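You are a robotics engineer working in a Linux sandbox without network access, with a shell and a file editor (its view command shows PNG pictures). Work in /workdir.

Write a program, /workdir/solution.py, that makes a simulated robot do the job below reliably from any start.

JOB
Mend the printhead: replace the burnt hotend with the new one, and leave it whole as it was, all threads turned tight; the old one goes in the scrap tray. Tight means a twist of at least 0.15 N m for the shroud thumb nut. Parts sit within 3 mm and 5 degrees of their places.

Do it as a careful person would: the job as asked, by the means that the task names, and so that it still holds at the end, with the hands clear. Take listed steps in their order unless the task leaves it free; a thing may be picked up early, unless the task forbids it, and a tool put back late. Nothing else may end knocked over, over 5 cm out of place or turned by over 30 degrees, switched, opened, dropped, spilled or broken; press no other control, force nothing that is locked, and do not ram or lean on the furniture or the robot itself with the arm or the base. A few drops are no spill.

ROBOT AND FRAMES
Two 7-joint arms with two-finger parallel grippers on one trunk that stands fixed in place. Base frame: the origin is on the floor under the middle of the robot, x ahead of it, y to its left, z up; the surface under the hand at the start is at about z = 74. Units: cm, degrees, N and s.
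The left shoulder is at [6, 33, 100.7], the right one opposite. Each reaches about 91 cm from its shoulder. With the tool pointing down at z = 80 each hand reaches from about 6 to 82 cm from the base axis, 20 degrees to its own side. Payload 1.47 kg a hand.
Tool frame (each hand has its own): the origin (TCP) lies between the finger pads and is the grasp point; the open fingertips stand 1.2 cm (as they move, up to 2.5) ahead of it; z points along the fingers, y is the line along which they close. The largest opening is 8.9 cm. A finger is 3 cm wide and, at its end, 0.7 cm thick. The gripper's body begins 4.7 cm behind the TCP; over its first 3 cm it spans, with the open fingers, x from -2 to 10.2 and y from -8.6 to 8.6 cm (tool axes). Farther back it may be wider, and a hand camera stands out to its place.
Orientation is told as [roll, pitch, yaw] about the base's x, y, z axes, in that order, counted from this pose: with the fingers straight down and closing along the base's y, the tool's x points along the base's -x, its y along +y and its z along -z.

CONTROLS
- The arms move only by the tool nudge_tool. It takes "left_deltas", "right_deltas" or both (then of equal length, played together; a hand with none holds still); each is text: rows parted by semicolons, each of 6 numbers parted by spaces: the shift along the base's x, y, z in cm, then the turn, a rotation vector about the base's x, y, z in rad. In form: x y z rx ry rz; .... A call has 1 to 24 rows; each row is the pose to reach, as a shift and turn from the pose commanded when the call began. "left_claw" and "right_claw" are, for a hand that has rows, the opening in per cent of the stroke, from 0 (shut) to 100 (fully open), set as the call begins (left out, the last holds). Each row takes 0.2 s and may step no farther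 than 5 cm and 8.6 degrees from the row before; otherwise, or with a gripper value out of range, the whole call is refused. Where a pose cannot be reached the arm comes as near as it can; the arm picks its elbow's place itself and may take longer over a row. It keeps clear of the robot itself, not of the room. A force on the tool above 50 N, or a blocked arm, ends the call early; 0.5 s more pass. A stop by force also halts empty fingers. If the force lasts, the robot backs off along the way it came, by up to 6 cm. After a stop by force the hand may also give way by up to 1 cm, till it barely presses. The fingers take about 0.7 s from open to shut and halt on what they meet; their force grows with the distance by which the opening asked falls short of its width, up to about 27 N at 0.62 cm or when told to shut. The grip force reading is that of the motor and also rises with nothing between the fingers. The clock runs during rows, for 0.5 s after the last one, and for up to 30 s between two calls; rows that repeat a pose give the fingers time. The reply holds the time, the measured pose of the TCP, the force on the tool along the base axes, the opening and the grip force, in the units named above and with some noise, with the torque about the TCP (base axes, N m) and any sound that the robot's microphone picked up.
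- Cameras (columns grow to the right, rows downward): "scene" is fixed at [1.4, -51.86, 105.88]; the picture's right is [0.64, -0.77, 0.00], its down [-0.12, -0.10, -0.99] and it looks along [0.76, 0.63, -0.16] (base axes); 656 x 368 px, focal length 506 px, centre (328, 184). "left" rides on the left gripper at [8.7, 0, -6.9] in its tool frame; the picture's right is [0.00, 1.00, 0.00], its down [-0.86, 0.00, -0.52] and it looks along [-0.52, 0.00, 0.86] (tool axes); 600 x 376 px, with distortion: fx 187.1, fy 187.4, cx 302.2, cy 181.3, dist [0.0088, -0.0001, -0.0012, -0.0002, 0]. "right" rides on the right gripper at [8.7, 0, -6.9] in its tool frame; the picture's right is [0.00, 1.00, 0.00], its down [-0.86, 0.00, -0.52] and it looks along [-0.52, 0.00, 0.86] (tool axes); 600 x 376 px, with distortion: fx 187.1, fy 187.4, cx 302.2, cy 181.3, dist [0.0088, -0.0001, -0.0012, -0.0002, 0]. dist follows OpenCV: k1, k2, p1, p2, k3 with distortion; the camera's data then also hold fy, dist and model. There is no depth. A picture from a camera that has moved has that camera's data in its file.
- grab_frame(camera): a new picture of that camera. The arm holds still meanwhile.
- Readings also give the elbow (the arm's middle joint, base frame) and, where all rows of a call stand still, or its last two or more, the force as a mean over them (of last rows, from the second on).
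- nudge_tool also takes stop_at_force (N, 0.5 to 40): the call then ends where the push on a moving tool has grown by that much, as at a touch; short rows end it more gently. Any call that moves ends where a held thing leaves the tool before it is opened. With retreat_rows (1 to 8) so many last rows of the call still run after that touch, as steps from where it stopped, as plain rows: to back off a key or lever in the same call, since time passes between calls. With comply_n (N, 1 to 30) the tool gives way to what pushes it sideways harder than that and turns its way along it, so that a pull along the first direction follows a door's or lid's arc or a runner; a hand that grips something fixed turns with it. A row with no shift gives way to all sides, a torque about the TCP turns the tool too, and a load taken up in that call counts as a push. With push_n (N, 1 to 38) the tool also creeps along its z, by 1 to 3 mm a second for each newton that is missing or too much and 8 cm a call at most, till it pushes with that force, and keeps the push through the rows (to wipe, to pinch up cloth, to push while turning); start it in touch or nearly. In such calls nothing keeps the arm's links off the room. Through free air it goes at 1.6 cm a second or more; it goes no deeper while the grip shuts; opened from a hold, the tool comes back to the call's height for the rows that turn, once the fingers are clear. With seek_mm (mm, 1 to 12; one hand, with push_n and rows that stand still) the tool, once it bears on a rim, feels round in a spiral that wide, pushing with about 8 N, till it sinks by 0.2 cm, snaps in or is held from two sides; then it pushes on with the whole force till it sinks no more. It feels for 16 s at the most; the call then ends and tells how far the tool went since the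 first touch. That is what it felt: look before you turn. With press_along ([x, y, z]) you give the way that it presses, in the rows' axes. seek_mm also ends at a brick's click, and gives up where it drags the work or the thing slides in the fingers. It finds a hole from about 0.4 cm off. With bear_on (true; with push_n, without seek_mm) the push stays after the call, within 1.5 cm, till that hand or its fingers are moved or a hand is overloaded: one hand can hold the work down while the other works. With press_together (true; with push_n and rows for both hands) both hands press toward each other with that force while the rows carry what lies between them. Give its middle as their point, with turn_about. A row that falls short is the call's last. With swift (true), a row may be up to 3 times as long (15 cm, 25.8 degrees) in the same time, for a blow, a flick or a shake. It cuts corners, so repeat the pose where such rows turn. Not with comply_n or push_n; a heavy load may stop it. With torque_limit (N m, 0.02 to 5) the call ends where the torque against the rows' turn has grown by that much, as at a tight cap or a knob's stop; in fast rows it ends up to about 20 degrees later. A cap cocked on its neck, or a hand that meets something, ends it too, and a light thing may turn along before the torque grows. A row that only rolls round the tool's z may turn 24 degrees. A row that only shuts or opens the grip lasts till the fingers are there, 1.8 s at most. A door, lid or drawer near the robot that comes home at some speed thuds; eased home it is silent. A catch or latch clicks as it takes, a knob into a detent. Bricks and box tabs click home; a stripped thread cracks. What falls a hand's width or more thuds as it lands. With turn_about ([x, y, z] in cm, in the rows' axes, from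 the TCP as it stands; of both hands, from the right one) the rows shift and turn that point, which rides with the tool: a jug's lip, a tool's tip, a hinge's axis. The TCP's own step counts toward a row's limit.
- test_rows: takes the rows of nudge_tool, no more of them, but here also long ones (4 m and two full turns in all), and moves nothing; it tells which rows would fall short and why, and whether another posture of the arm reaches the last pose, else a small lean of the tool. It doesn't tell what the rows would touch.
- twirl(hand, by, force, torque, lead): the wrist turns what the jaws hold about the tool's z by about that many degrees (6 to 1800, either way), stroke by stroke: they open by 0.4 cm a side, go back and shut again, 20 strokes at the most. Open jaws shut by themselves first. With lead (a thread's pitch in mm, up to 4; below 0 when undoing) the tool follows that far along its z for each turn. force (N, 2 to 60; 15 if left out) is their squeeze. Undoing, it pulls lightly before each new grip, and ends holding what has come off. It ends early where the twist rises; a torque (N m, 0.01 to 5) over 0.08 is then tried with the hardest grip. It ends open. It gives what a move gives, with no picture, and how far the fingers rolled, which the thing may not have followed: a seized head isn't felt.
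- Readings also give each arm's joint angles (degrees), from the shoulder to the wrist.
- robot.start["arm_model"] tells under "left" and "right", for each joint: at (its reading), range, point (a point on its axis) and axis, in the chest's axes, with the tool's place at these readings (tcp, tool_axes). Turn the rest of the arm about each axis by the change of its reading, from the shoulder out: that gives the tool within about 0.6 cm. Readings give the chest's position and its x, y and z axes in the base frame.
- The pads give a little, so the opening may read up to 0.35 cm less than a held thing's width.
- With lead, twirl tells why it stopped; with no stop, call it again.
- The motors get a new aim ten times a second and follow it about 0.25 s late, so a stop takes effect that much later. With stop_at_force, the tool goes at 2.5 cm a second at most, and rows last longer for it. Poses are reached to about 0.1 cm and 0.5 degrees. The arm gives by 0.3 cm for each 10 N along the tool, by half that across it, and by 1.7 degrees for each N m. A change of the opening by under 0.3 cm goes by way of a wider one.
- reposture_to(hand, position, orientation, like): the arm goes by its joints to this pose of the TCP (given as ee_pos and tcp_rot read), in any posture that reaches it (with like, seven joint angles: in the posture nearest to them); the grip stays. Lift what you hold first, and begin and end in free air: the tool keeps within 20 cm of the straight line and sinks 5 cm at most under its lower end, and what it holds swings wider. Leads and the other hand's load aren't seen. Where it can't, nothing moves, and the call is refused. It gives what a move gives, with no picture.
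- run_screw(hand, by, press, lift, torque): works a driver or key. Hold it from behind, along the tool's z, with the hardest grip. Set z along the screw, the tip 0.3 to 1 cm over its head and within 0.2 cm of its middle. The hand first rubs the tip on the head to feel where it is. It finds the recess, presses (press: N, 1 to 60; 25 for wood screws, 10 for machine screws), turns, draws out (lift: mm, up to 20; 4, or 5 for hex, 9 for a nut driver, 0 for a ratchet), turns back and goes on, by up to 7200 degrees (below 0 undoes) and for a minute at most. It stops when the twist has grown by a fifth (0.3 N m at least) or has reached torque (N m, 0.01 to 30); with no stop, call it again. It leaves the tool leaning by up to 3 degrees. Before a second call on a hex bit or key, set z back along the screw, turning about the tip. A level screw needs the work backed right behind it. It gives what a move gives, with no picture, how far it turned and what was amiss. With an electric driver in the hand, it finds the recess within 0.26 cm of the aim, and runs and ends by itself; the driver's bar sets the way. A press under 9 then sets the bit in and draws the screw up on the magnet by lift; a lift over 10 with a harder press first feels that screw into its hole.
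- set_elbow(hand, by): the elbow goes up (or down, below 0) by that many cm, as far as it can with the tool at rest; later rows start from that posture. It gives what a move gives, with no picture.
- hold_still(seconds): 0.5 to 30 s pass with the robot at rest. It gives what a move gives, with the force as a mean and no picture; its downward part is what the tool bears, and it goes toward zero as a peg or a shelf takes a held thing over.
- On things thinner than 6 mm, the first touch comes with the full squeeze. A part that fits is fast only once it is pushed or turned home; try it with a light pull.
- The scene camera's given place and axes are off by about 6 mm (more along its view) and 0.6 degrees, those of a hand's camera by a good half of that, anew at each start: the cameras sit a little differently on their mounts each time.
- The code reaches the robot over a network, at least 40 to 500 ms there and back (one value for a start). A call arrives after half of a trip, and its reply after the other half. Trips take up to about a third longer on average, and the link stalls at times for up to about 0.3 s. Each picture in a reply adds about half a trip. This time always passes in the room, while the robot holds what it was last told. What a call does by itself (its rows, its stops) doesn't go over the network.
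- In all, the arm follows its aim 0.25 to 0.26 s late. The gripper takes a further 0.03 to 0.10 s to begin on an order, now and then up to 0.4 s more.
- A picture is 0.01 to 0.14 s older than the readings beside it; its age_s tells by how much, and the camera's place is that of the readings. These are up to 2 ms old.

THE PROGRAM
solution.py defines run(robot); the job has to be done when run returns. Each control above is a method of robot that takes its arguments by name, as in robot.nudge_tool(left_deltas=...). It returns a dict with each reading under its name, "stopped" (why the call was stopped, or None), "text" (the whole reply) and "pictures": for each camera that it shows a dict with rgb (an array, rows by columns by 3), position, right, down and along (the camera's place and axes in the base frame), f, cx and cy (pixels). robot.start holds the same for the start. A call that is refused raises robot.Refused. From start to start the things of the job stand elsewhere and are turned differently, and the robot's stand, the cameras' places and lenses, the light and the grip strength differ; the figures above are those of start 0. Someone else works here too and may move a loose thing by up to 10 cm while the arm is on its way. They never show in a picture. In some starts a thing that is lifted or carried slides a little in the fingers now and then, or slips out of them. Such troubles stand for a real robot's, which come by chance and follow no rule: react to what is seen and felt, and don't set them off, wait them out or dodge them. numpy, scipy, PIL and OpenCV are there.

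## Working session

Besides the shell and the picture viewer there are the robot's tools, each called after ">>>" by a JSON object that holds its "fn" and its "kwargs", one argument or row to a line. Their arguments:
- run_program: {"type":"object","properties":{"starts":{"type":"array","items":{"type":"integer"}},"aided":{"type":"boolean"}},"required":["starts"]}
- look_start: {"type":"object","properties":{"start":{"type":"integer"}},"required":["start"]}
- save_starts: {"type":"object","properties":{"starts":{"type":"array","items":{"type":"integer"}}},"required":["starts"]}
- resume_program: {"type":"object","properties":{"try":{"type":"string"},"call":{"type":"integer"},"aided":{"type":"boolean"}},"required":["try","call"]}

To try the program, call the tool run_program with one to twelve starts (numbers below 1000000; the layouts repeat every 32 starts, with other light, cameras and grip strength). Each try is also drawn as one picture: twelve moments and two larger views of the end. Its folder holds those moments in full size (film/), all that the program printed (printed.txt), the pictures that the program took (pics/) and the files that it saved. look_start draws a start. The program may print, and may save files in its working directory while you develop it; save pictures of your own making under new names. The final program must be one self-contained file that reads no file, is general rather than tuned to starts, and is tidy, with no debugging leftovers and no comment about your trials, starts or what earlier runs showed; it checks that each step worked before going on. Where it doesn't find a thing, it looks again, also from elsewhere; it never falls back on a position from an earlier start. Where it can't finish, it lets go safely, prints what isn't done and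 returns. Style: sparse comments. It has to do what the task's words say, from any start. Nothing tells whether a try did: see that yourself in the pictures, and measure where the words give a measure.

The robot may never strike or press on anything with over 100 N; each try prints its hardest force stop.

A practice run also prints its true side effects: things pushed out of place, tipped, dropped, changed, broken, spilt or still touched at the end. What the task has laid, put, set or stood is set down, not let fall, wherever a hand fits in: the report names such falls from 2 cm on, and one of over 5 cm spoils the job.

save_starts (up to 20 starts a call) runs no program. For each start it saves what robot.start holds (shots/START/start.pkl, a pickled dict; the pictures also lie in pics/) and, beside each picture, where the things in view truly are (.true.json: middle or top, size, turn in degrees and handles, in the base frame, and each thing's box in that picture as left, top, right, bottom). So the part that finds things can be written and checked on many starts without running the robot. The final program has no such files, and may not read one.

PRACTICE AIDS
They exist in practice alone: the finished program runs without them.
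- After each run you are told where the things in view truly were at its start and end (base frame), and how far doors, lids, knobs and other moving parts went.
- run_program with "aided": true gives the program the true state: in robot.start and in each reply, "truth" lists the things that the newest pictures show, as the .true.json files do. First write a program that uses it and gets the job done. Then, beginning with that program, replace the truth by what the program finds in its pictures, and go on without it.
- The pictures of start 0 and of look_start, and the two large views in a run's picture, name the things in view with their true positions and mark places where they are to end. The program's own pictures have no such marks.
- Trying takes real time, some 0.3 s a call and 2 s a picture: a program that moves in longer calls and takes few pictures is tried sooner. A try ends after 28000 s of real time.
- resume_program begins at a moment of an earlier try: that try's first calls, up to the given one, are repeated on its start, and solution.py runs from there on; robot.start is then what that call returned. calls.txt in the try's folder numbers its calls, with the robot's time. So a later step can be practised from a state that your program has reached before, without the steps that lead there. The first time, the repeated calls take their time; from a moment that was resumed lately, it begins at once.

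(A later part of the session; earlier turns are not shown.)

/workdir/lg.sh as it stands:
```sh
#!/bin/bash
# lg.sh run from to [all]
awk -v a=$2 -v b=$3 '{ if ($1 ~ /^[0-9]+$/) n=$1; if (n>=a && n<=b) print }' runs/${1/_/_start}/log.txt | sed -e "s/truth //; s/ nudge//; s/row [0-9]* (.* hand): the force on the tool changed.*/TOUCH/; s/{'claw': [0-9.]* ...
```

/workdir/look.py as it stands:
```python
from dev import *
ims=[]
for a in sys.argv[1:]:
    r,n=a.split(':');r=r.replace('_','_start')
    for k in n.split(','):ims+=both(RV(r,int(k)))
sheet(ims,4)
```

View /workdir/v/a.png

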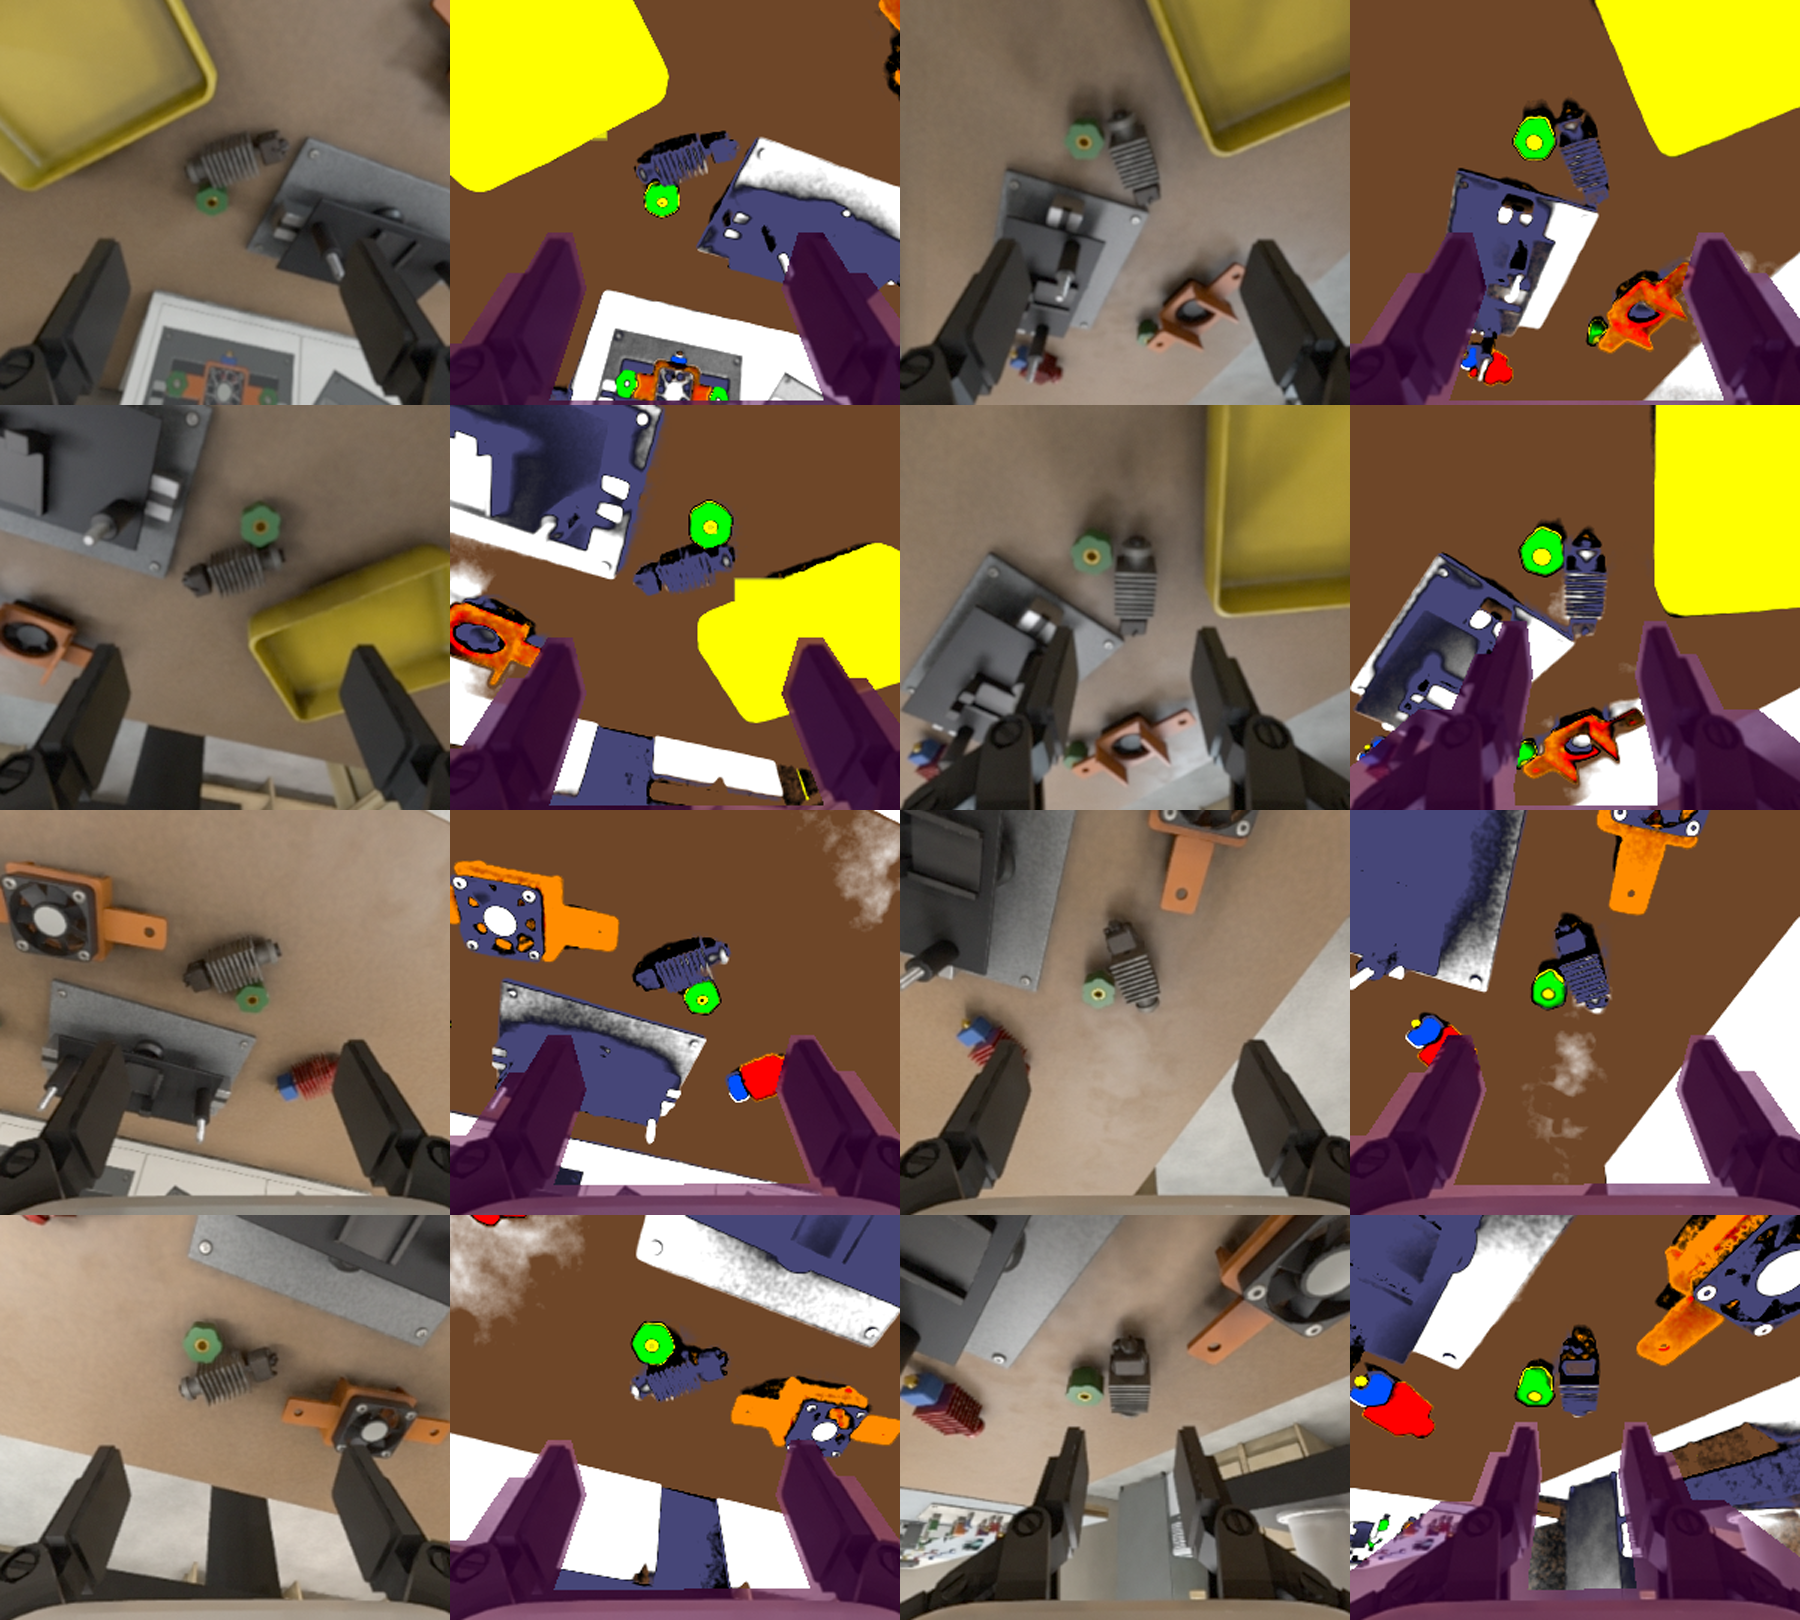

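```bash
cd /workdir && cat runs/024_start40/printed.txt | cut -c1-120; ./lg.sh 024_40 40 620 | grep -E "PRINT|STEP|== (plan|recog)|fan shroud \[" | awk '{k=$0; sub(/ in tool.*/,"",k); if (k!=p) print k; p=k}' | cut -c1-170 | head -130
```

```text
[29] Trying again: DROP thumb nut at [-0.1, 5.9, 8.5].
[61] Trying again: DROP fan shroud at [-1.1, 0.6, 7.7].
[95] Trying again: DROP new hotend at [3.2, -10.0, 4.3].
[121] Trying again: the fingers did not get hold of the new hotend.
[136] Trying again: the new hotend has shifted in the fingers.
[161] Trying again: the fan shroud is not where it was.
[178] Trying again: DROP fan shroud at [-10.8, 3.3, 5.2].
[205] Trying again: the fan shroud is not yet in hand.
[371] Trying again: the fan shroud is not yet in hand.
[454] Trying again: the fan shroud is not yet in hand.
[493] Trying again: the fan shroud is not yet in hand.
[500] Trying again: the fan shroud has shifted in the fingers.
[513] Trying again: the fan shroud has shifted in the fingers.
[526] Trying again: the fan shroud has shifted in the fingers.
[538] Trying again: the fan shroud has shifted in the fingers.
[550] Trying again: the fan shroud has shifted in the fingers.
[563] Trying again: the fan shroud has shifted in the fingers.
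[563] Stopped: the step failed again and again. Not done: fit the fan shroud; fit and tighten the first thumb nut; fit a
STEP 4 take_off_shroud after call 53 real 396
PRINT Trying again: DROP fan shroud at [-1.1,0.6,7.7].
   fan shroud [56.6,12.3,75.4] -73.0 180 [74.0,76.8]
     == recognise cpu 2.6 ([56.68,12.31,75.4],'x',[0.95,0.31,0.0],'z',[0.0,0.0,-1.0])
STEP 5 scrap_old_hotend after call 69 real 420
     == plan cpu 0.1 ('burnt hotend','left','cost 0.2',(0,0,0),'to','[65.31,-5.29,75.5] y0.0',True)
STEP 6 fit_new_hotend after call 84 real 446
PRINT Trying again: DROP new hotend at [3.2,-10.0,4.3].
     == recognise cpu 1.1 ([70.3,5.84,75.1],'x',[0.41,-0.91,0.0],'z',[0.0,0.0,1.0])
     == plan cpu 0.2 ('new hotend','left','cost 0.0',(0,0,0),'to','[66.53,15.51,78.0] y0.2',True)
PRINT Trying again: the fingers did not get hold of the new hotend.
     == recognise cpu 0.9 ([54.11,3.47,75.1],'x',[0.32,-0.95,0.0],'z',[0.0,0.0,1.0])
     == plan cpu 0.2 ('new hotend','left','cost 1.7',(0,0,0),'to','[66.53,15.51,78.0] y0.2',True)
PRINT Trying again: the new hotend has shifted in the fingers.
     == plan cpu 0.2 ('new hotend','left','cost 0.0',(0,0,0),'to','[66.53,15.51,78.0] y0.2',True)
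STEP 7 fit_shroud after call 159 real 545
     == plan cpu 0.2 ('fan shroud','left','cost 0.8',(180,0,0),'to','[49.92,12.43,75.4] y-162.2',False)
   fan shroud [55.6,18.1,75.4] -72.0 180 [74.0,76.8]
PRINT Trying again: the fan shroud is not where it was.
   fan shroud [55.6,18.1,75.4] -72.0 180 [74.0,76.8]
     == recognise cpu 2.0 ([55.59,18.04,75.4],'x',[0.95,0.32,0.0],'z',[0.0,0.0,-1.0])
     == plan cpu 0.1 ('fan shroud','left','cost 3.4',(180,-25,0),'to','[55.92,21.43,76.92] y-161.6 t[-0.0,87.0]',True)
   fan shroud [55.6,18.1,75.4] -72.0 180 [74.0,76.8]
PRINT Trying again: DROP fan shroud at [-10.8,3.3,5.2].
   fan shroud [56.9,18.3,75.4] -86.0 180 [74.0,76.8]
     == recognise cpu 2.0 ([56.97,18.27,75.4],'x',[1.0,0.07,0.0],'z',[0.0,0.0,-1.0])
     == plan cpu 0.2 ('fan shroud','left','cost 0.3',(180,0,0),'to','[55.92,21.43,75.4] y-160.8',False)
   fan shroud [56.9,18.3,75.4] -86.0 180 [74.0,76.8]
   fan shroud [55.8,21.4,75.4] -71.0 180 [74.0,76.8]
     == recognise cpu 2.3 ([55.89,21.33,75.4],'x',[0.94,0.33,0.0],'z',[0.0,0.0,-1.0])
PRINT Trying again: the fan shroud is not yet in hand.
     == plan cpu 0.1 ('fan shroud','left','cost 3.4',(180,-25,0),'to','[55.92,21.43,76.92] y-160.6 t[-0.0,87.0]',True)
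   fan shroud [55.8,21.4,75.4] -71.0 180 [74.0,76.8]
   fan shroud [58.3,22.2,75.4] -73.0 180 [74.0,76.8]
     == recognise cpu 2.3 ([58.37,22.16,75.4],'x',[-0.95,-0.3,0.0],'z',[-0.0,-0.0,-1.0])
     == plan cpu 0.1 ('fan shroud','left','cost 3.6',(180,-25,0),'to','[55.92,21.43,76.92] y152.5 t[0.0,87.0]',True)
   fan shroud [58.3,22.2,75.4] -73.0 180 [74.0,76.8]
   fan shroud [58.6,20.2,75.4] 63.0 180 [74.0,76.8]
     == recognise cpu 2.4 ([58.66,20.14,75.4],'x',[-0.89,0.45,0.0],'z',[-0.0,0.0,-1.0])
   fan shroud [58.6,20.2,75.4] 63.0 180 [74.0,76.8]
   fan shroud [55.9,20.0,75.4] 64.0 180 [74.0,76.8]
     == recognise cpu 2.5 ([55.94,19.92,75.4],'x',[-0.9,0.44,0.0],'z',[-0.0,0.0,-1.0])
     == plan cpu 0.1 ('fan shroud','left','cost 4.0',(180,-25,0),'to','[55.92,21.43,76.92] y-161.2 t[0.0,87.0]',True)
   fan shroud [55.9,20.0,75.4] 64.0 180 [74.0,76.8]
   fan shroud [58.3,22.4,75.4] -72.0 180 [74.0,76.8]
     == recognise cpu 2.2 ([58.35,22.33,75.4],'x',[-0.95,-0.31,0.0],'z',[-0.0,-0.0,-1.0])
     == plan cpu 0.1 ('fan shroud','left','cost 3.6',(180,-25,0),'to','[55.92,21.43,76.92] y153.3 t[-0.0,87.0]',True)
   fan shroud [58.3,22.4,75.4] -72.0 180 [74.0,76.8]
   fan shroud [58.5,20.4,75.4] 62.0 180 [74.0,76.8]
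     == recognise cpu 2.1 ([58.57,20.36,75.4],'x',[-0.89,0.46,0.0],'z',[-0.0,0.0,-1.0])
     == plan cpu 0.1 ('fan shroud','left','cost 4.0',(180,-25,0),'to','[57.42,21.43,76.92] y-177.6 t[0.0,87.0]',True)
   fan shroud [58.5,20.4,75.4] 62.0 180 [74.0,76.8]
   fan shroud [59.3,21.6,75.4] -86.0 180 [74.0,76.8]
     == recognise cpu 1.9 ([59.34,21.58,75.4],'x',[1.0,0.08,0.0],'z',[0.0,0.0,-1.0])
   fan shroud [59.3,21.6,75.4] -86.0 180 [74.0,76.8]
   fan shroud [55.8,21.4,75.4] -86.0 180 [74.0,76.8]
     == recognise cpu 2.3 ([55.85,21.34,75.4],'x',[-1.0,-0.08,0.0],'z',[-0.0,-0.0,-1.0])
     == plan cpu 0.1 ('fan shroud','left','cost 0.2',(180,0,0),'to','[55.92,21.43,75.4] y19.6',False)
   fan shroud [55.8,21.4,75.4] -86.0 180 [74.0,76.8]
   fan shroud [55.9,21.4,75.4] -70.0 180 [74.0,76.8]
     == recognise cpu 2.4 ([55.91,21.42,75.4],'x',[-0.94,-0.35,0.0],'z',[-0.0,-0.0,-1.0])
PRINT Trying again: the fan shroud is not yet in hand.
     == plan cpu 0.1 ('fan shroud','left','cost 3.5',(180,-25,0),'to','[55.92,21.43,76.92] y155.4 t[0.0,87.0]',True)
   fan shroud [55.9,21.4,75.4] -70.0 180 [74.0,76.8]
   fan shroud [58.5,20.2,75.4] 66.0 180 [74.0,76.8]
     == recognise cpu 2.2 ([58.57,20.16,75.4],'x',[-0.92,0.4,0.0],'z',[-0.0,0.0,-1.0])
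     == plan cpu 0.1 ('fan shroud','left','cost 4.0',(180,-25,0),'to','[57.42,21.43,76.92] y-173.8 t[0.0,87.0]',True)
   fan shroud [58.5,20.2,75.4] 66.0 180 [74.0,76.8]
   fan shroud [60.0,22.2,75.7] -87.0 173 [73.9,77.4]
     == recognise cpu 4.8 ([60.07,22.24,75.4],'x',[1.0,0.06,0.0],'z',[0.0,0.0,1.0])
   fan shroud [60.0,22.2,75.7] -87.0 173 [73.9,77.4]
   fan shroud [56.1,23.0,75.4] -86.0 180 [74.0,76.8]
     == recognise cpu 1.9 ([56.13,22.93,75.4],'x',[-1.0,-0.08,0.0],'z',[-0.0,-0.0,-1.0])
     == plan cpu 0.1 ('fan shroud','left','cost 0.2',(180,0,0),'to','[55.92,22.93,75.4] y19.3',False)
   fan shroud [56.1,23.0,75.4] -86.0 180 [74.0,76.8]
   fan shroud [55.9,22.9,75.4] -71.0 180 [74.0,76.8]
     == recognise cpu 2.2 ([55.97,22.9,75.4],'x',[-0.94,-0.34,0.0],'z',[-0.0,-0.0,-1.0])
PRINT Trying again: the fan shroud is not yet in hand.
     == plan cpu 0.1 ('fan shroud','left','cost 3.5',(180,-25,0),'to','[55.92,22.93,76.92] y154.6 t[-0.0,87.0]',True)
   fan shroud [55.9,22.9,75.4] -71.0 180 [74.0,76.8]
   fan shroud [58.2,22.0,75.4] 64.0 180 [74.0,76.8]
     == recognise cpu 2.4 ([58.2,22.0,75.4],'x',[0.9,-0.44,0.0],'z',[0.0,-0.0,-1.0])
     == plan cpu 0.2 ('fan shroud','left','cost 0.1',(180,0,0),'to','[55.92,22.93,75.4] y-175.9',False)
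   fan shroud [58.2,22.0,75.4] 64.0 180 [74.0,76.8]
   fan shroud [55.9,23.0,75.4] 94.0 180 [74.0,76.8]
     == recognise cpu 2.6 ([55.99,23.03,75.4],'x',[1.0,0.07,0.0],'z',[0.0,0.0,1.0])
PRINT Trying again: the fan shroud is not yet in hand.
     == plan cpu 0.0 ('fan shroud','left','cost 0.2',(0,0,0),'to','[66.53,15.51,79.1] y0.2',True)
   fan shroud [55.9,23.0,75.4] 94.0 180 [74.0,76.8]
   fan shroud [55.9,22.9,75.4] 95.0 180 [74.0,76.8]
PRINT Trying again: the fan shroud has shifted in the fingers.
   fan shroud [55.7,22.9,75.4] 95.0 180 [74.0,76.8]
     == plan cpu 0.0 ('fan shroud','left','cost 0.2',(0,0,0),'to','[66.53,15.51,79.1] y0.2',True)
   fan shroud [55.7,22.9,75.4] 95.0 180 [74.0,76.8]
PRINT Trying again: the fan shroud has shifted in the fingers.
   fan shroud [55.8,23.0,75.4] 95.0 180 [74.0,76.8]
     == plan cpu 0.0 ('fan shroud','left','cost 0.2',(0,0,0),'to','[66.53,15.51,79.1] y0.2',True)
   fan shroud [55.8,23.0,75.4] 95.0 180 [74.0,76.8]
   fan shroud [55.8,23.1,75.4] 95.0 180 [74.0,76.8]
PRINT Trying again: the fan shroud has shifted in the fingers.
   fan shroud [55.6,22.9,75.4] 95.0 180 [74.0,76.8]
     == plan cpu 0.0 ('fan shroud','left','cost 0.2',(0,0,0),'to','[66.53,15.51,79.1] y0.2',True)
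   fan shroud [55.6,22.9,75.4] 95.0 180 [74.0,76.8]
   fan shroud [55.6,22.7,75.4] 95.0 180 [74.0,76.8]
PRINT Trying again: the fan shroud has shifted in the fingers.
   fan shroud [55.6,22.9,75.4] 95.0 180 [74.0,76.8]
     == plan cpu 0.0 ('fan shroud','left','cost 0.2',(0,0,0),'to','[66.53,15.51,79.1] y0.2',True)
   fan shroud [55.6,22.9,75.4] 95.0 180 [74.0,76.8]
   fan shroud [55.6,23.0,75.4] 96.0 180 [74.0,76.8]
PRINT Trying again: the fan shroud has shifted in the fingers.
   fan shroud [55.7,22.9,75.4] 96.0 180 [74.0,76.8]
     == plan cpu 0.0 ('fan shroud','left','cost 0.2',(0,0,0),'to','[66.53,15.51,79.1] y0.2',True)
   fan shroud [55.7,22.9,75.4] 96.0 180 [74.0,76.8]
   fan shroud [55.7,22.7,75.4] 97.0 180 [74.0,76.8]
PRINT Trying again: the fan shroud has shifted in the fingers.
PRINT Stopped: the step failed again and again. Not done: fit the fan shroud; fit and tighten the first thumb nut; fit and tighten the second thumb nut.
   fan shroud [55.8,22.8,75.4] 97.0 180 [74.0,76.8]
```

```bash
cd /workdir && ./lg.sh 024_40 484 502 | grep -v "in tool" | cut -c1-150;  python3 look.py 024_40:489,491,493,495,500
```

```text
 484 1245.0 l 2 [56.06,23.01,77.9] y-176.2 w 5.67 F [0.8,-0.1,0.2] J7 5.8   
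 485 1246.6 l 5 [56.03,22.97,82.42] y-176.2 w 5.67 F [-0.3,0.1,0.5] J7 8.0   
 486 1248.4 l 6 [57.88,23.73,89.39] y-160.0 w 8.86 F [0.6,0.0,-0.7] J7 24.2   
 487 look left
 488 1250.4 l 6 [54.96,22.66,83.4] y-160.0 w 8.86 F [-1.0,-0.4,0.3] J7 25.9   
 489 look left
 490 1254.2 l 15 [55.71,24.21,83.32] y110.1 w 8.86 F [0.3,0.1,-0.4] J7 -62.9   
 491 look left
 492 1258.0 l 15 [56.99,23.42,83.28] y20.1 w 8.86 F [0.6,-0.1,-0.3] J7 -147.8   
 493 look left
   fit orange [55.99,23.03,75.4] y4.0 moved [-0.0,0.0,0.0] score 0.58
   fit orange [56.17,22.75,76.3] y2.1 t[-0.0,-90.0] moved [0.0,0.02,0.0] score 0.43
   fit orange [55.99,22.95,75.4] y4.2 moved [-0.01,0.03,0.0] score 0.69
     == recognise cpu 2.6 ([55.99,23.03,75.4],'x',[1.0,0.07,0.0],'z',[0.0,0.0,1.0])
PRINT Trying again: the fan shroud is not yet in hand.
     == plan cpu 0.0 ('fan shroud','left','cost 0.2',(0,0,0),'to','[66.53,15.51,79.1] y0.2',True)
     == take fan shroud left (0,0,0) cost 0.2
 494 1265.6 l 20 [56.1,23.05,82.9] y168.4 w 6.59 F [0.0,-0.7,0.9] J7 -6.1   
 495 1267.2 l 5 [56.01,23.05,82.86] y-176.2 w 6.59 F [-0.1,-0.5,0.6] J7 8.4   
 496 look left
   fit orange [56.19,23.0,75.4] y4.2 moved [0.2,-0.03,0.0] score 0.60
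 497 1268.6 l 3 [56.2,23.09,81.39] y-175.7 w 5.6 F [-0.2,-0.1,-1.4] J7 7.1   
 498 1271.0 l 9 [56.16,22.96,78.28] y-175.7 w 5.6 F [-0.9,0.2,0.4] J7 6.1 {'force': 5.0}  
 499 1272.4 l 2 [56.16,22.96,78.3] y-175.7 w 4.41 F [0.1,-0.4,-0.5] J7 6.1   
 500 look left
PRINT Trying again: the fan shroud has shifted in the fingers.
 501 1274.0 l 4 [55.93,22.85,80.92] y-175.8 w 4.41 F [-0.8,0.5,-0.1] J7 7.6   
 502 1275.8 l 6 [55.75,22.95,79.14] y-175.8 w 4.41 F [-0.7,-0.2,-0.2] J7 6.8 {'force': 3.0}  Traceback (most recent call last):
  File "/workdir/look.py", line 5, in <module>
    for k in n.split(','):ims+=both(RV(r,int(k)))
                                    ~~^^^^^^^^^^
  File "/workdir/dev.py", line 35, in RV
    d=pickle.load(open(glob.glob('runs/%s/v%04d.pkl'%(run,n))[0],'rb'));v=View(d['pic'],d['mount'],d['width']);v.d=d;return v
                       ~~~~~~~~~~~~~~~~~~~~~~~~~~~~~~~~~~~~~~^^^
IndexError: list index out of range
```

View /workdir/v/a.png

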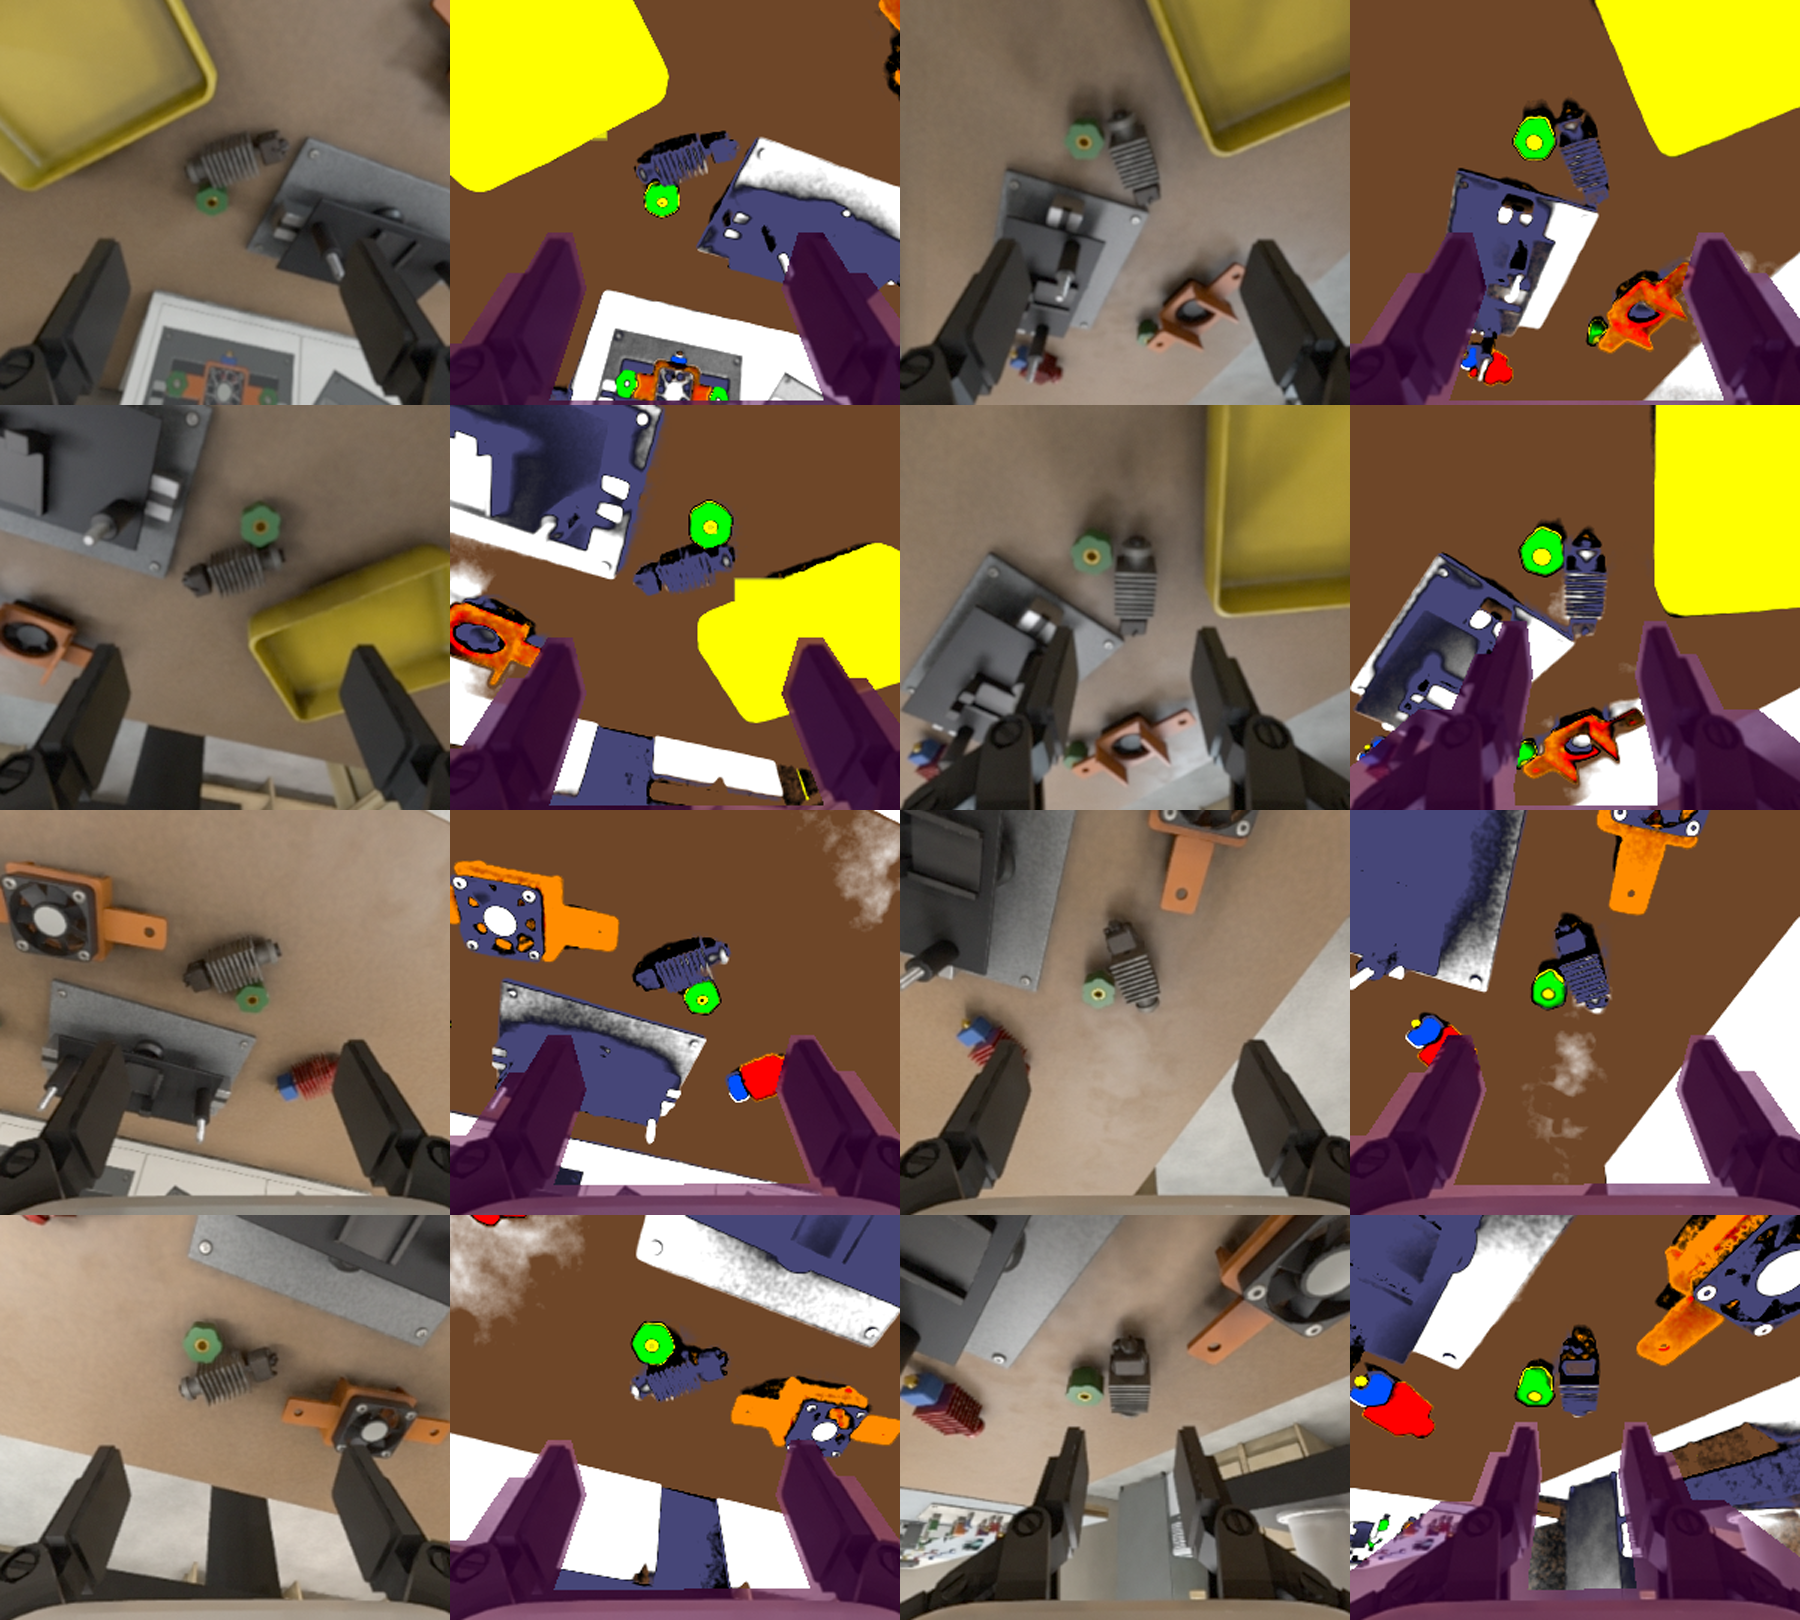

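```bash
cd /workdir && python3 look.py 024_40:489,491,493,500
```

```text
(no output)
```

View /workdir/v/a.png

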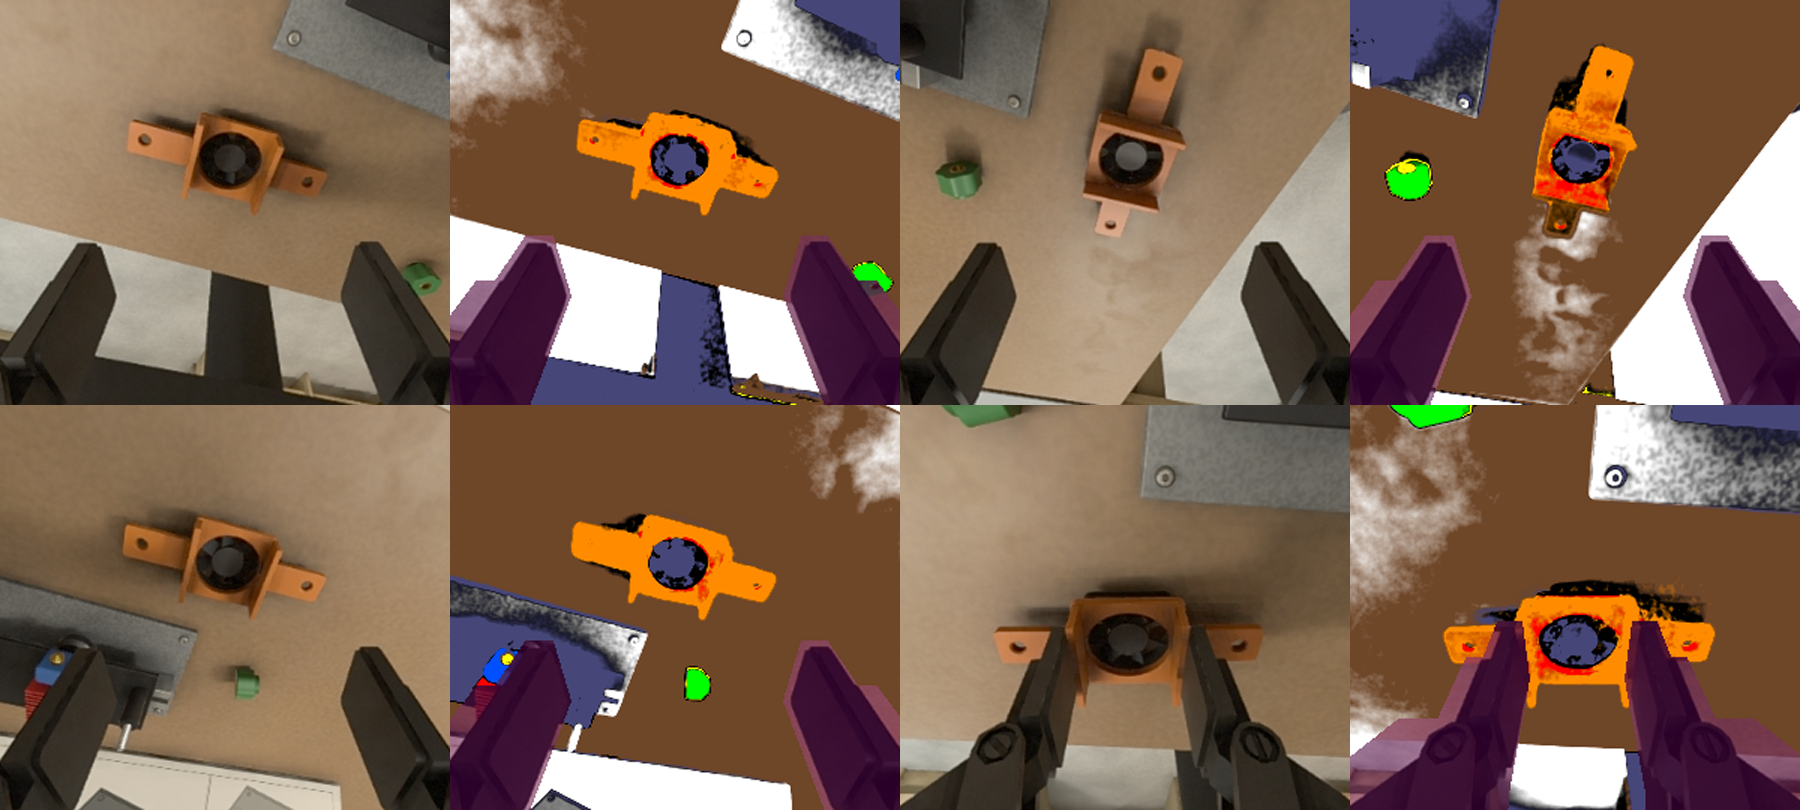

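```bash
cd /workdir && ./lg.sh 024_40 94 160 | grep -v "look left" | grep -v -E "(nut|shroud|tray|burnt hotend) \[" | cut -c1-150
```

```text
  94  498.4 l 4 [69.8,5.2,80.47] y101.1 w 2.2 F [-0.7,0.9,0.1] J7 -50.7   
  95  499.6 l 2 [69.8,5.2,80.45] y101.1 w 3.67 F [0.3,-0.4,-0.1] J7 -50.7   
PRINT Trying again: DROP new hotend at [3.2,-10.0,4.3].
  96  503.1 l 14 [67.76,4.83,89.41] y20.1 w 8.88 F [0.3,0.0,0.5] J7 -126.2   
   new hotend [70.2,6.0,75.2] -156.0 3 [73.9,76.5] in tool [-2.64,0.31,14.22]
  98  505.1 l 6 [71.66,5.74,83.29] y19.7 w 8.88 F [0.3,0.5,0.4] J7 -130.8   
   new hotend [70.2,6.0,75.2] -156.0 3 [73.9,76.5] in tool [1.24,0.71,8.1]
 100  508.8 l 15 [70.12,6.53,83.47] y110.1 w 8.88 F [0.0,-0.1,0.0] J7 -43.4   
   new hotend [70.2,6.0,75.2] -156.0 3 [73.9,76.5] in tool [0.5,0.11,8.27]
 102  512.6 l 15 [69.57,5.15,83.34] y-159.8 w 8.88 F [-0.5,0.6,0.7] J7 42.4   
   new hotend [70.2,6.0,75.2] -156.0 3 [73.9,76.5] in tool [0.93,-0.57,8.14]
   fit blue [70.3,5.84,75.1] y-66.0 moved [-0.01,0.0,0.0] score 0.85
     == recognise cpu 1.1 ([70.3,5.84,75.1],'x',[0.41,-0.91,0.0],'z',[0.0,0.0,1.0])
     == take new hotend left (0,0,0) cost 0.0
 104  517.8 l 14 [70.05,6.36,81.71] y113.9 w 5.29 F [-0.2,0.2,0.1] J7 -39.3   
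   new hotend [70.2,6.0,75.2] -156.0 3 [73.9,76.5] in tool [0.38,0.03,6.51]
   fit blue [70.26,5.89,75.1] y-65.7 moved [-0.05,0.05,0.0] score 0.87
 106  519.2 l 3 [69.97,6.39,80.48] y114.2 w 4.26 F [-0.4,0.4,-0.4] J7 -39.1   
 107  520.0 l 1 [70.0,6.47,80.42] y114.2 w 4.26 F [0.0,-0.3,0.1] J7 -39.2   
 108  522.4 l 9 [70.05,6.4,77.35] y114.2 w 4.26 F [0.3,0.7,-0.9] J7 -39.0 {'force': 5.0}  
 109  523.8 l 2 [70.05,6.4,77.36] y114.2 w 2.22 F [-0.6,-0.3,0.0] J7 -39.0   
 110  526.7 l 10 [70.06,6.34,79.05] y114.2 w 2.22 F [0.1,0.7,-0.3] J7 -39.0 {'force': 12.0}  
 111  530.6 l 16 [54.06,3.99,80.02] y114.2 w 2.22 F [0.2,-0.1,0.6] J7 -28.5   
 112  532.7 l 6 [54.33,3.97,78.52] y114.2 w 2.22 F [0.7,-0.6,1.0] J7 -28.2 {'force': 3.0}   TOUCH
 113  533.9 l 2 [54.29,3.97,78.47] y114.2 w 3.41 F [0.5,0.2,0.3] J7 -28.2   
 114  535.5 l 5 [54.31,3.89,83.06] y114.2 w 3.41 F [0.2,0.3,-1.0] J7 -29.1   
   new hotend [54.0,3.8,75.7] -159.0 21 [73.5,78.0] in tool [-0.1,0.32,7.36]
   fit blue [53.96,3.82,75.1] y-70.4 moved [-0.59,0.36,0.0] score 0.85
     == plan cpu 0.2 ('new hotend','left','cost 0.0',(0,0,0),'to','[66.53,15.51,78.0] y0.2',True)
     == take new hotend left (0,0,0) cost 0.0
 116  537.1 l 3 [53.77,4.39,81.8] y109.9 w 5.23 F [-0.5,0.7,-0.4] J7 -32.6   
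   new hotend [54.0,3.8,75.7] -159.0 21 [73.5,78.0] in tool [0.66,0.01,6.1]
   fit blue [53.98,3.86,75.1] y-71.7 moved [0.02,0.04,0.0] score 0.85
 118  538.5 l 3 [53.78,4.55,80.41] y108.1 w 4.23 F [0.2,-0.1,0.4] J7 -34.5   
 119  540.9 l 9 [53.79,4.29,78.04] y108.2 w 4.23 F [-0.6,0.4,2.2] J7 -33.7 {'force': 5.0}   TOUCH
 120  541.9 l 2 [53.75,4.45,78.06] y108.2 w 4.23 F [0.3,-0.2,0.1] J7 -33.7   
 121  543.5 l 5 [53.86,4.46,82.5] y108.1 w 4.23 F [-0.3,0.2,1.1] J7 -34.9   
PRINT Trying again: the fingers did not get hold of the new hotend.
 122  547.2 l 15 [51.97,3.11,89.44] y20.0 w 8.84 F [0.3,0.5,-0.3] J7 -117.5   
   new hotend [54.0,3.7,75.7] -160.0 20 [73.5,77.9] in tool [-2.06,-0.12,13.75]
 124  549.1 l 6 [55.29,3.44,83.41] y20.1 w 8.84 F [-0.5,-0.1,0.6] J7 -116.7   
   new hotend [54.0,3.7,75.7] -160.0 20 [73.5,77.9] in tool [1.14,0.67,7.71]
 126  552.9 l 15 [54.09,4.13,83.19] y109.8 w 8.84 F [-0.1,-0.4,0.6] J7 -34.0   
   new hotend [54.0,3.7,75.7] -160.0 20 [73.5,77.9] in tool [0.32,0.22,7.49]
 128  556.7 l 15 [53.48,2.66,83.43] y-159.9 w 8.84 F [0.5,0.5,-0.3] J7 52.2   
   new hotend [54.0,3.7,75.7] -160.0 20 [73.5,77.9] in tool [0.86,-0.78,7.73]
   fit blue [54.11,3.47,75.1] y-71.2 moved [0.01,0.0,0.0] score 0.77
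     == recognise cpu 0.9 ([54.11,3.47,75.1],'x',[0.32,-0.95,0.0],'z',[0.0,0.0,1.0])
     == plan cpu 0.2 ('new hotend','left','cost 1.7',(0,0,0),'to','[66.53,15.51,78.0] y0.2',True)
     == take new hotend left (0,0,0) cost 1.7
 130  562.4 l 17 [54.34,4.18,81.75] y108.8 t[12.9,-0.1] w 5.25 F [-0.2,0.1,0.2] J7 -42.2   
   new hotend [54.0,3.7,75.7] -160.0 20 [73.5,77.9] in tool [0.36,-0.89,6.0]
   fit blue [53.97,3.75,75.1] y-69.7 moved [-0.14,0.28,0.0] score 0.86
 132  563.8 l 3 [54.18,4.55,80.31] y110.1 t[12.9,-0.1] w 4.26 F [-0.2,-0.1,0.2] J7 -41.5   
 133  566.2 l 9 [54.31,4.39,77.44] y110.0 t[12.9,-0.1] w 4.29 F [-1.0,-0.4,3.7] J7 -41.5 {'force': 5.0}  
 134  567.1 l 1 [54.32,4.38,77.41] y110.5 t[13.1,0.1] w 4.31 F [0.4,-1.4,5.5] J7 -41.4   
 135  568.5 l 2 [54.36,4.08,77.8] y110.4 t[13.5,0.7] w 2.23 F [-0.7,-5.2,8.3] J7 -41.7   
   new hotend [54.2,3.1,75.7] -160.0 17 [73.8,77.7] in tool [0.84,-0.01,2.17]
   fit blue [53.99,3.25,75.14] y-69.6 t[-13.5,-0.7] moved [0.17,-0.45,0.01] score 0.84
PRINT Trying again: the new hotend has shifted in the fingers.
 137  570.9 l 8 [54.27,4.03,79.85] y110.6 w 2.23 F [-0.1,-0.1,-0.3] J7 -31.3   
 138  572.5 l 5 [54.39,3.59,78.68] y110.7 w 2.23 F [-0.3,0.0,-0.2] J7 -30.6 {'force': 3.0}  
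 139  574.9 l 15 [54.43,3.55,77.61] y110.6 w 2.23 F [1.0,-0.3,0.6] J7 -30.4 {'force': 2.5}   TOUCH
 140  576.1 l 2 [54.43,3.55,77.61] y110.6 w 3.46 F [-0.6,0.0,-0.3] J7 -30.4   
 141  577.7 l 5 [54.41,3.58,82.05] y110.7 w 3.46 F [0.0,0.5,0.5] J7 -31.4   
   new hotend [54.7,2.9,75.1] -159.0 0 [74.0,76.2] in tool [0.79,0.01,6.94]
   fit blue [54.83,2.56,75.1] y-68.9 moved [0.35,-0.89,0.0] score 0.80
     == plan cpu 0.2 ('new hotend','left','cost 0.0',(0,0,0),'to','[66.53,15.51,78.0] y0.2',True)
     == take new hotend left (0,0,0) cost 0.0
 143  579.1 l 2 [54.65,3.14,81.83] y110.7 w 5.19 F [0.4,0.5,0.1] J7 -31.6   
   new hotend [54.7,2.9,75.1] -159.0 0 [74.0,76.2] in tool [0.27,0.03,6.73]
   fit blue [54.82,2.52,75.1] y-68.7 moved [-0.01,-0.03,0.0] score 0.77
 145  580.5 l 3 [54.64,3.08,80.38] y111.2 w 4.2 F [-0.3,-0.5,-0.3] J7 -30.6   
 146  582.9 l 9 [54.45,3.03,77.36] y111.2 w 4.2 F [0.3,0.1,0.0] J7 -29.8 {'force': 5.0}  
 147  583.7 l 1 [54.63,3.01,77.39] y111.6 w 4.2 F [-0.8,-0.8,-0.4] J7 -29.6   
 148  585.1 l 2 [54.63,3.04,77.38] y111.6 w 2.23 F [-0.1,1.2,-0.2] J7 -29.7   
   new hotend [54.7,2.9,75.1] -158.0 0 [74.0,76.2] in tool [0.16,-0.01,2.28]
   fit blue [54.85,2.47,75.1] y-68.4 moved [0.02,-0.05,0.0] score 0.65
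     == seen_hold cpu 0.1 [0.61,-0.0,2.28]
 150  590.0 l 20 [65.67,15.5,82.07] y179.9 w 2.23 F [0.3,-0.5,-0.1] J7 15.8   
   new hotend [65.9,15.5,79.8] -90.0 0 [78.7,80.9] in tool [0.24,-0.0,2.27]
   fit blue [66.29,15.5,79.79] y-0.1 moved [0.03,-0.0,-0.0] score 0.75
     == seen_hold cpu 0.1 [0.63,-0.0,2.28]
 152  591.0 l 1 [65.61,15.56,82.17] y-179.6 w 2.23 F [0.5,-0.4,-0.7] J7 16.1   
 153  593.2 l 8 [65.57,15.51,81.47] y-179.6 w 2.23 F [0.3,0.2,0.2] J7 16.1 {'force': 3.0}  
 154  597.0 l 21 [66.07,15.51,81.56] y-179.6 w 2.23 F [-0.1,-0.5,-0.4] J7 16.0 {'force': 2.5}  TOUCH
 155  598.6 l 17 [66.04,15.48,81.52] y-179.6 w 2.23 F [0.1,-1.0,0.6] J7 16.0 {'force': 6.0}   TOUCH
 156  602.6 l 17 [66.02,15.53,80.29] y-179.8 w 2.23 F [-4.4,0.0,4.6] J7 16.0 {'force': 14.0}  
 157  604.2 l 2 [66.02,15.53,80.29] y-179.8 w 4.18 F [0.3,0.0,-0.1] J7 16.0   
 158  605.6 l 4 [66.03,15.48,82.85] y-179.8 w 4.18 F [-0.1,-0.5,-0.1] J7 16.0   
   new hotend [66.2,15.5,78.0] -90.0 0 [76.9,79.1] in tool [0.17,-0.02,4.85]
   fit blue [66.55,15.51,78.0] y-0.1 moved [0.02,0.0,0.0] score 0.86
STEP 7 fit_shroud after call 159 real 545
     == plan cpu 0.2 ('fan shroud','left','cost 0.8',(180,0,0),'to','[49.92,12.43,75.4] y-162.2',False)
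     == take fan shroud left (180,0,0) cost 0.8
 160  608.9 l 7 [56.72,12.53,82.47] y-162.2 w 7.46 F [0.1,-0.4,0.1] J7 38.6   
```

```bash
cd /workdir && python3 look.py 024_40:123,125,127,142; ./lg.sh 024_40 96 145 | grep -E "(nut|shroud|tray|burnt hotend) \[" | sed 's/ in tool.*//' | sort | uniq -c
```

```text
      4    burnt hotend [65.3,-5.6,75.5] -90.0 0 [74.4,76.6]
      2    nut [51.4,6.0,74.9] 137.0 0 [74.0,75.7]
      2    nut [51.6,5.9,74.9] 137.0 0 [74.0,75.7]
      5    nut [51.6,5.9,74.9] 137.0 1 [74.0,75.7]
      1    nut [51.8,5.7,75.0] 136.0 23 [73.8,76.3]
      4    scrap tray [65.5,-5.5,75.4] -88.0 0 [74.0,76.8]
```

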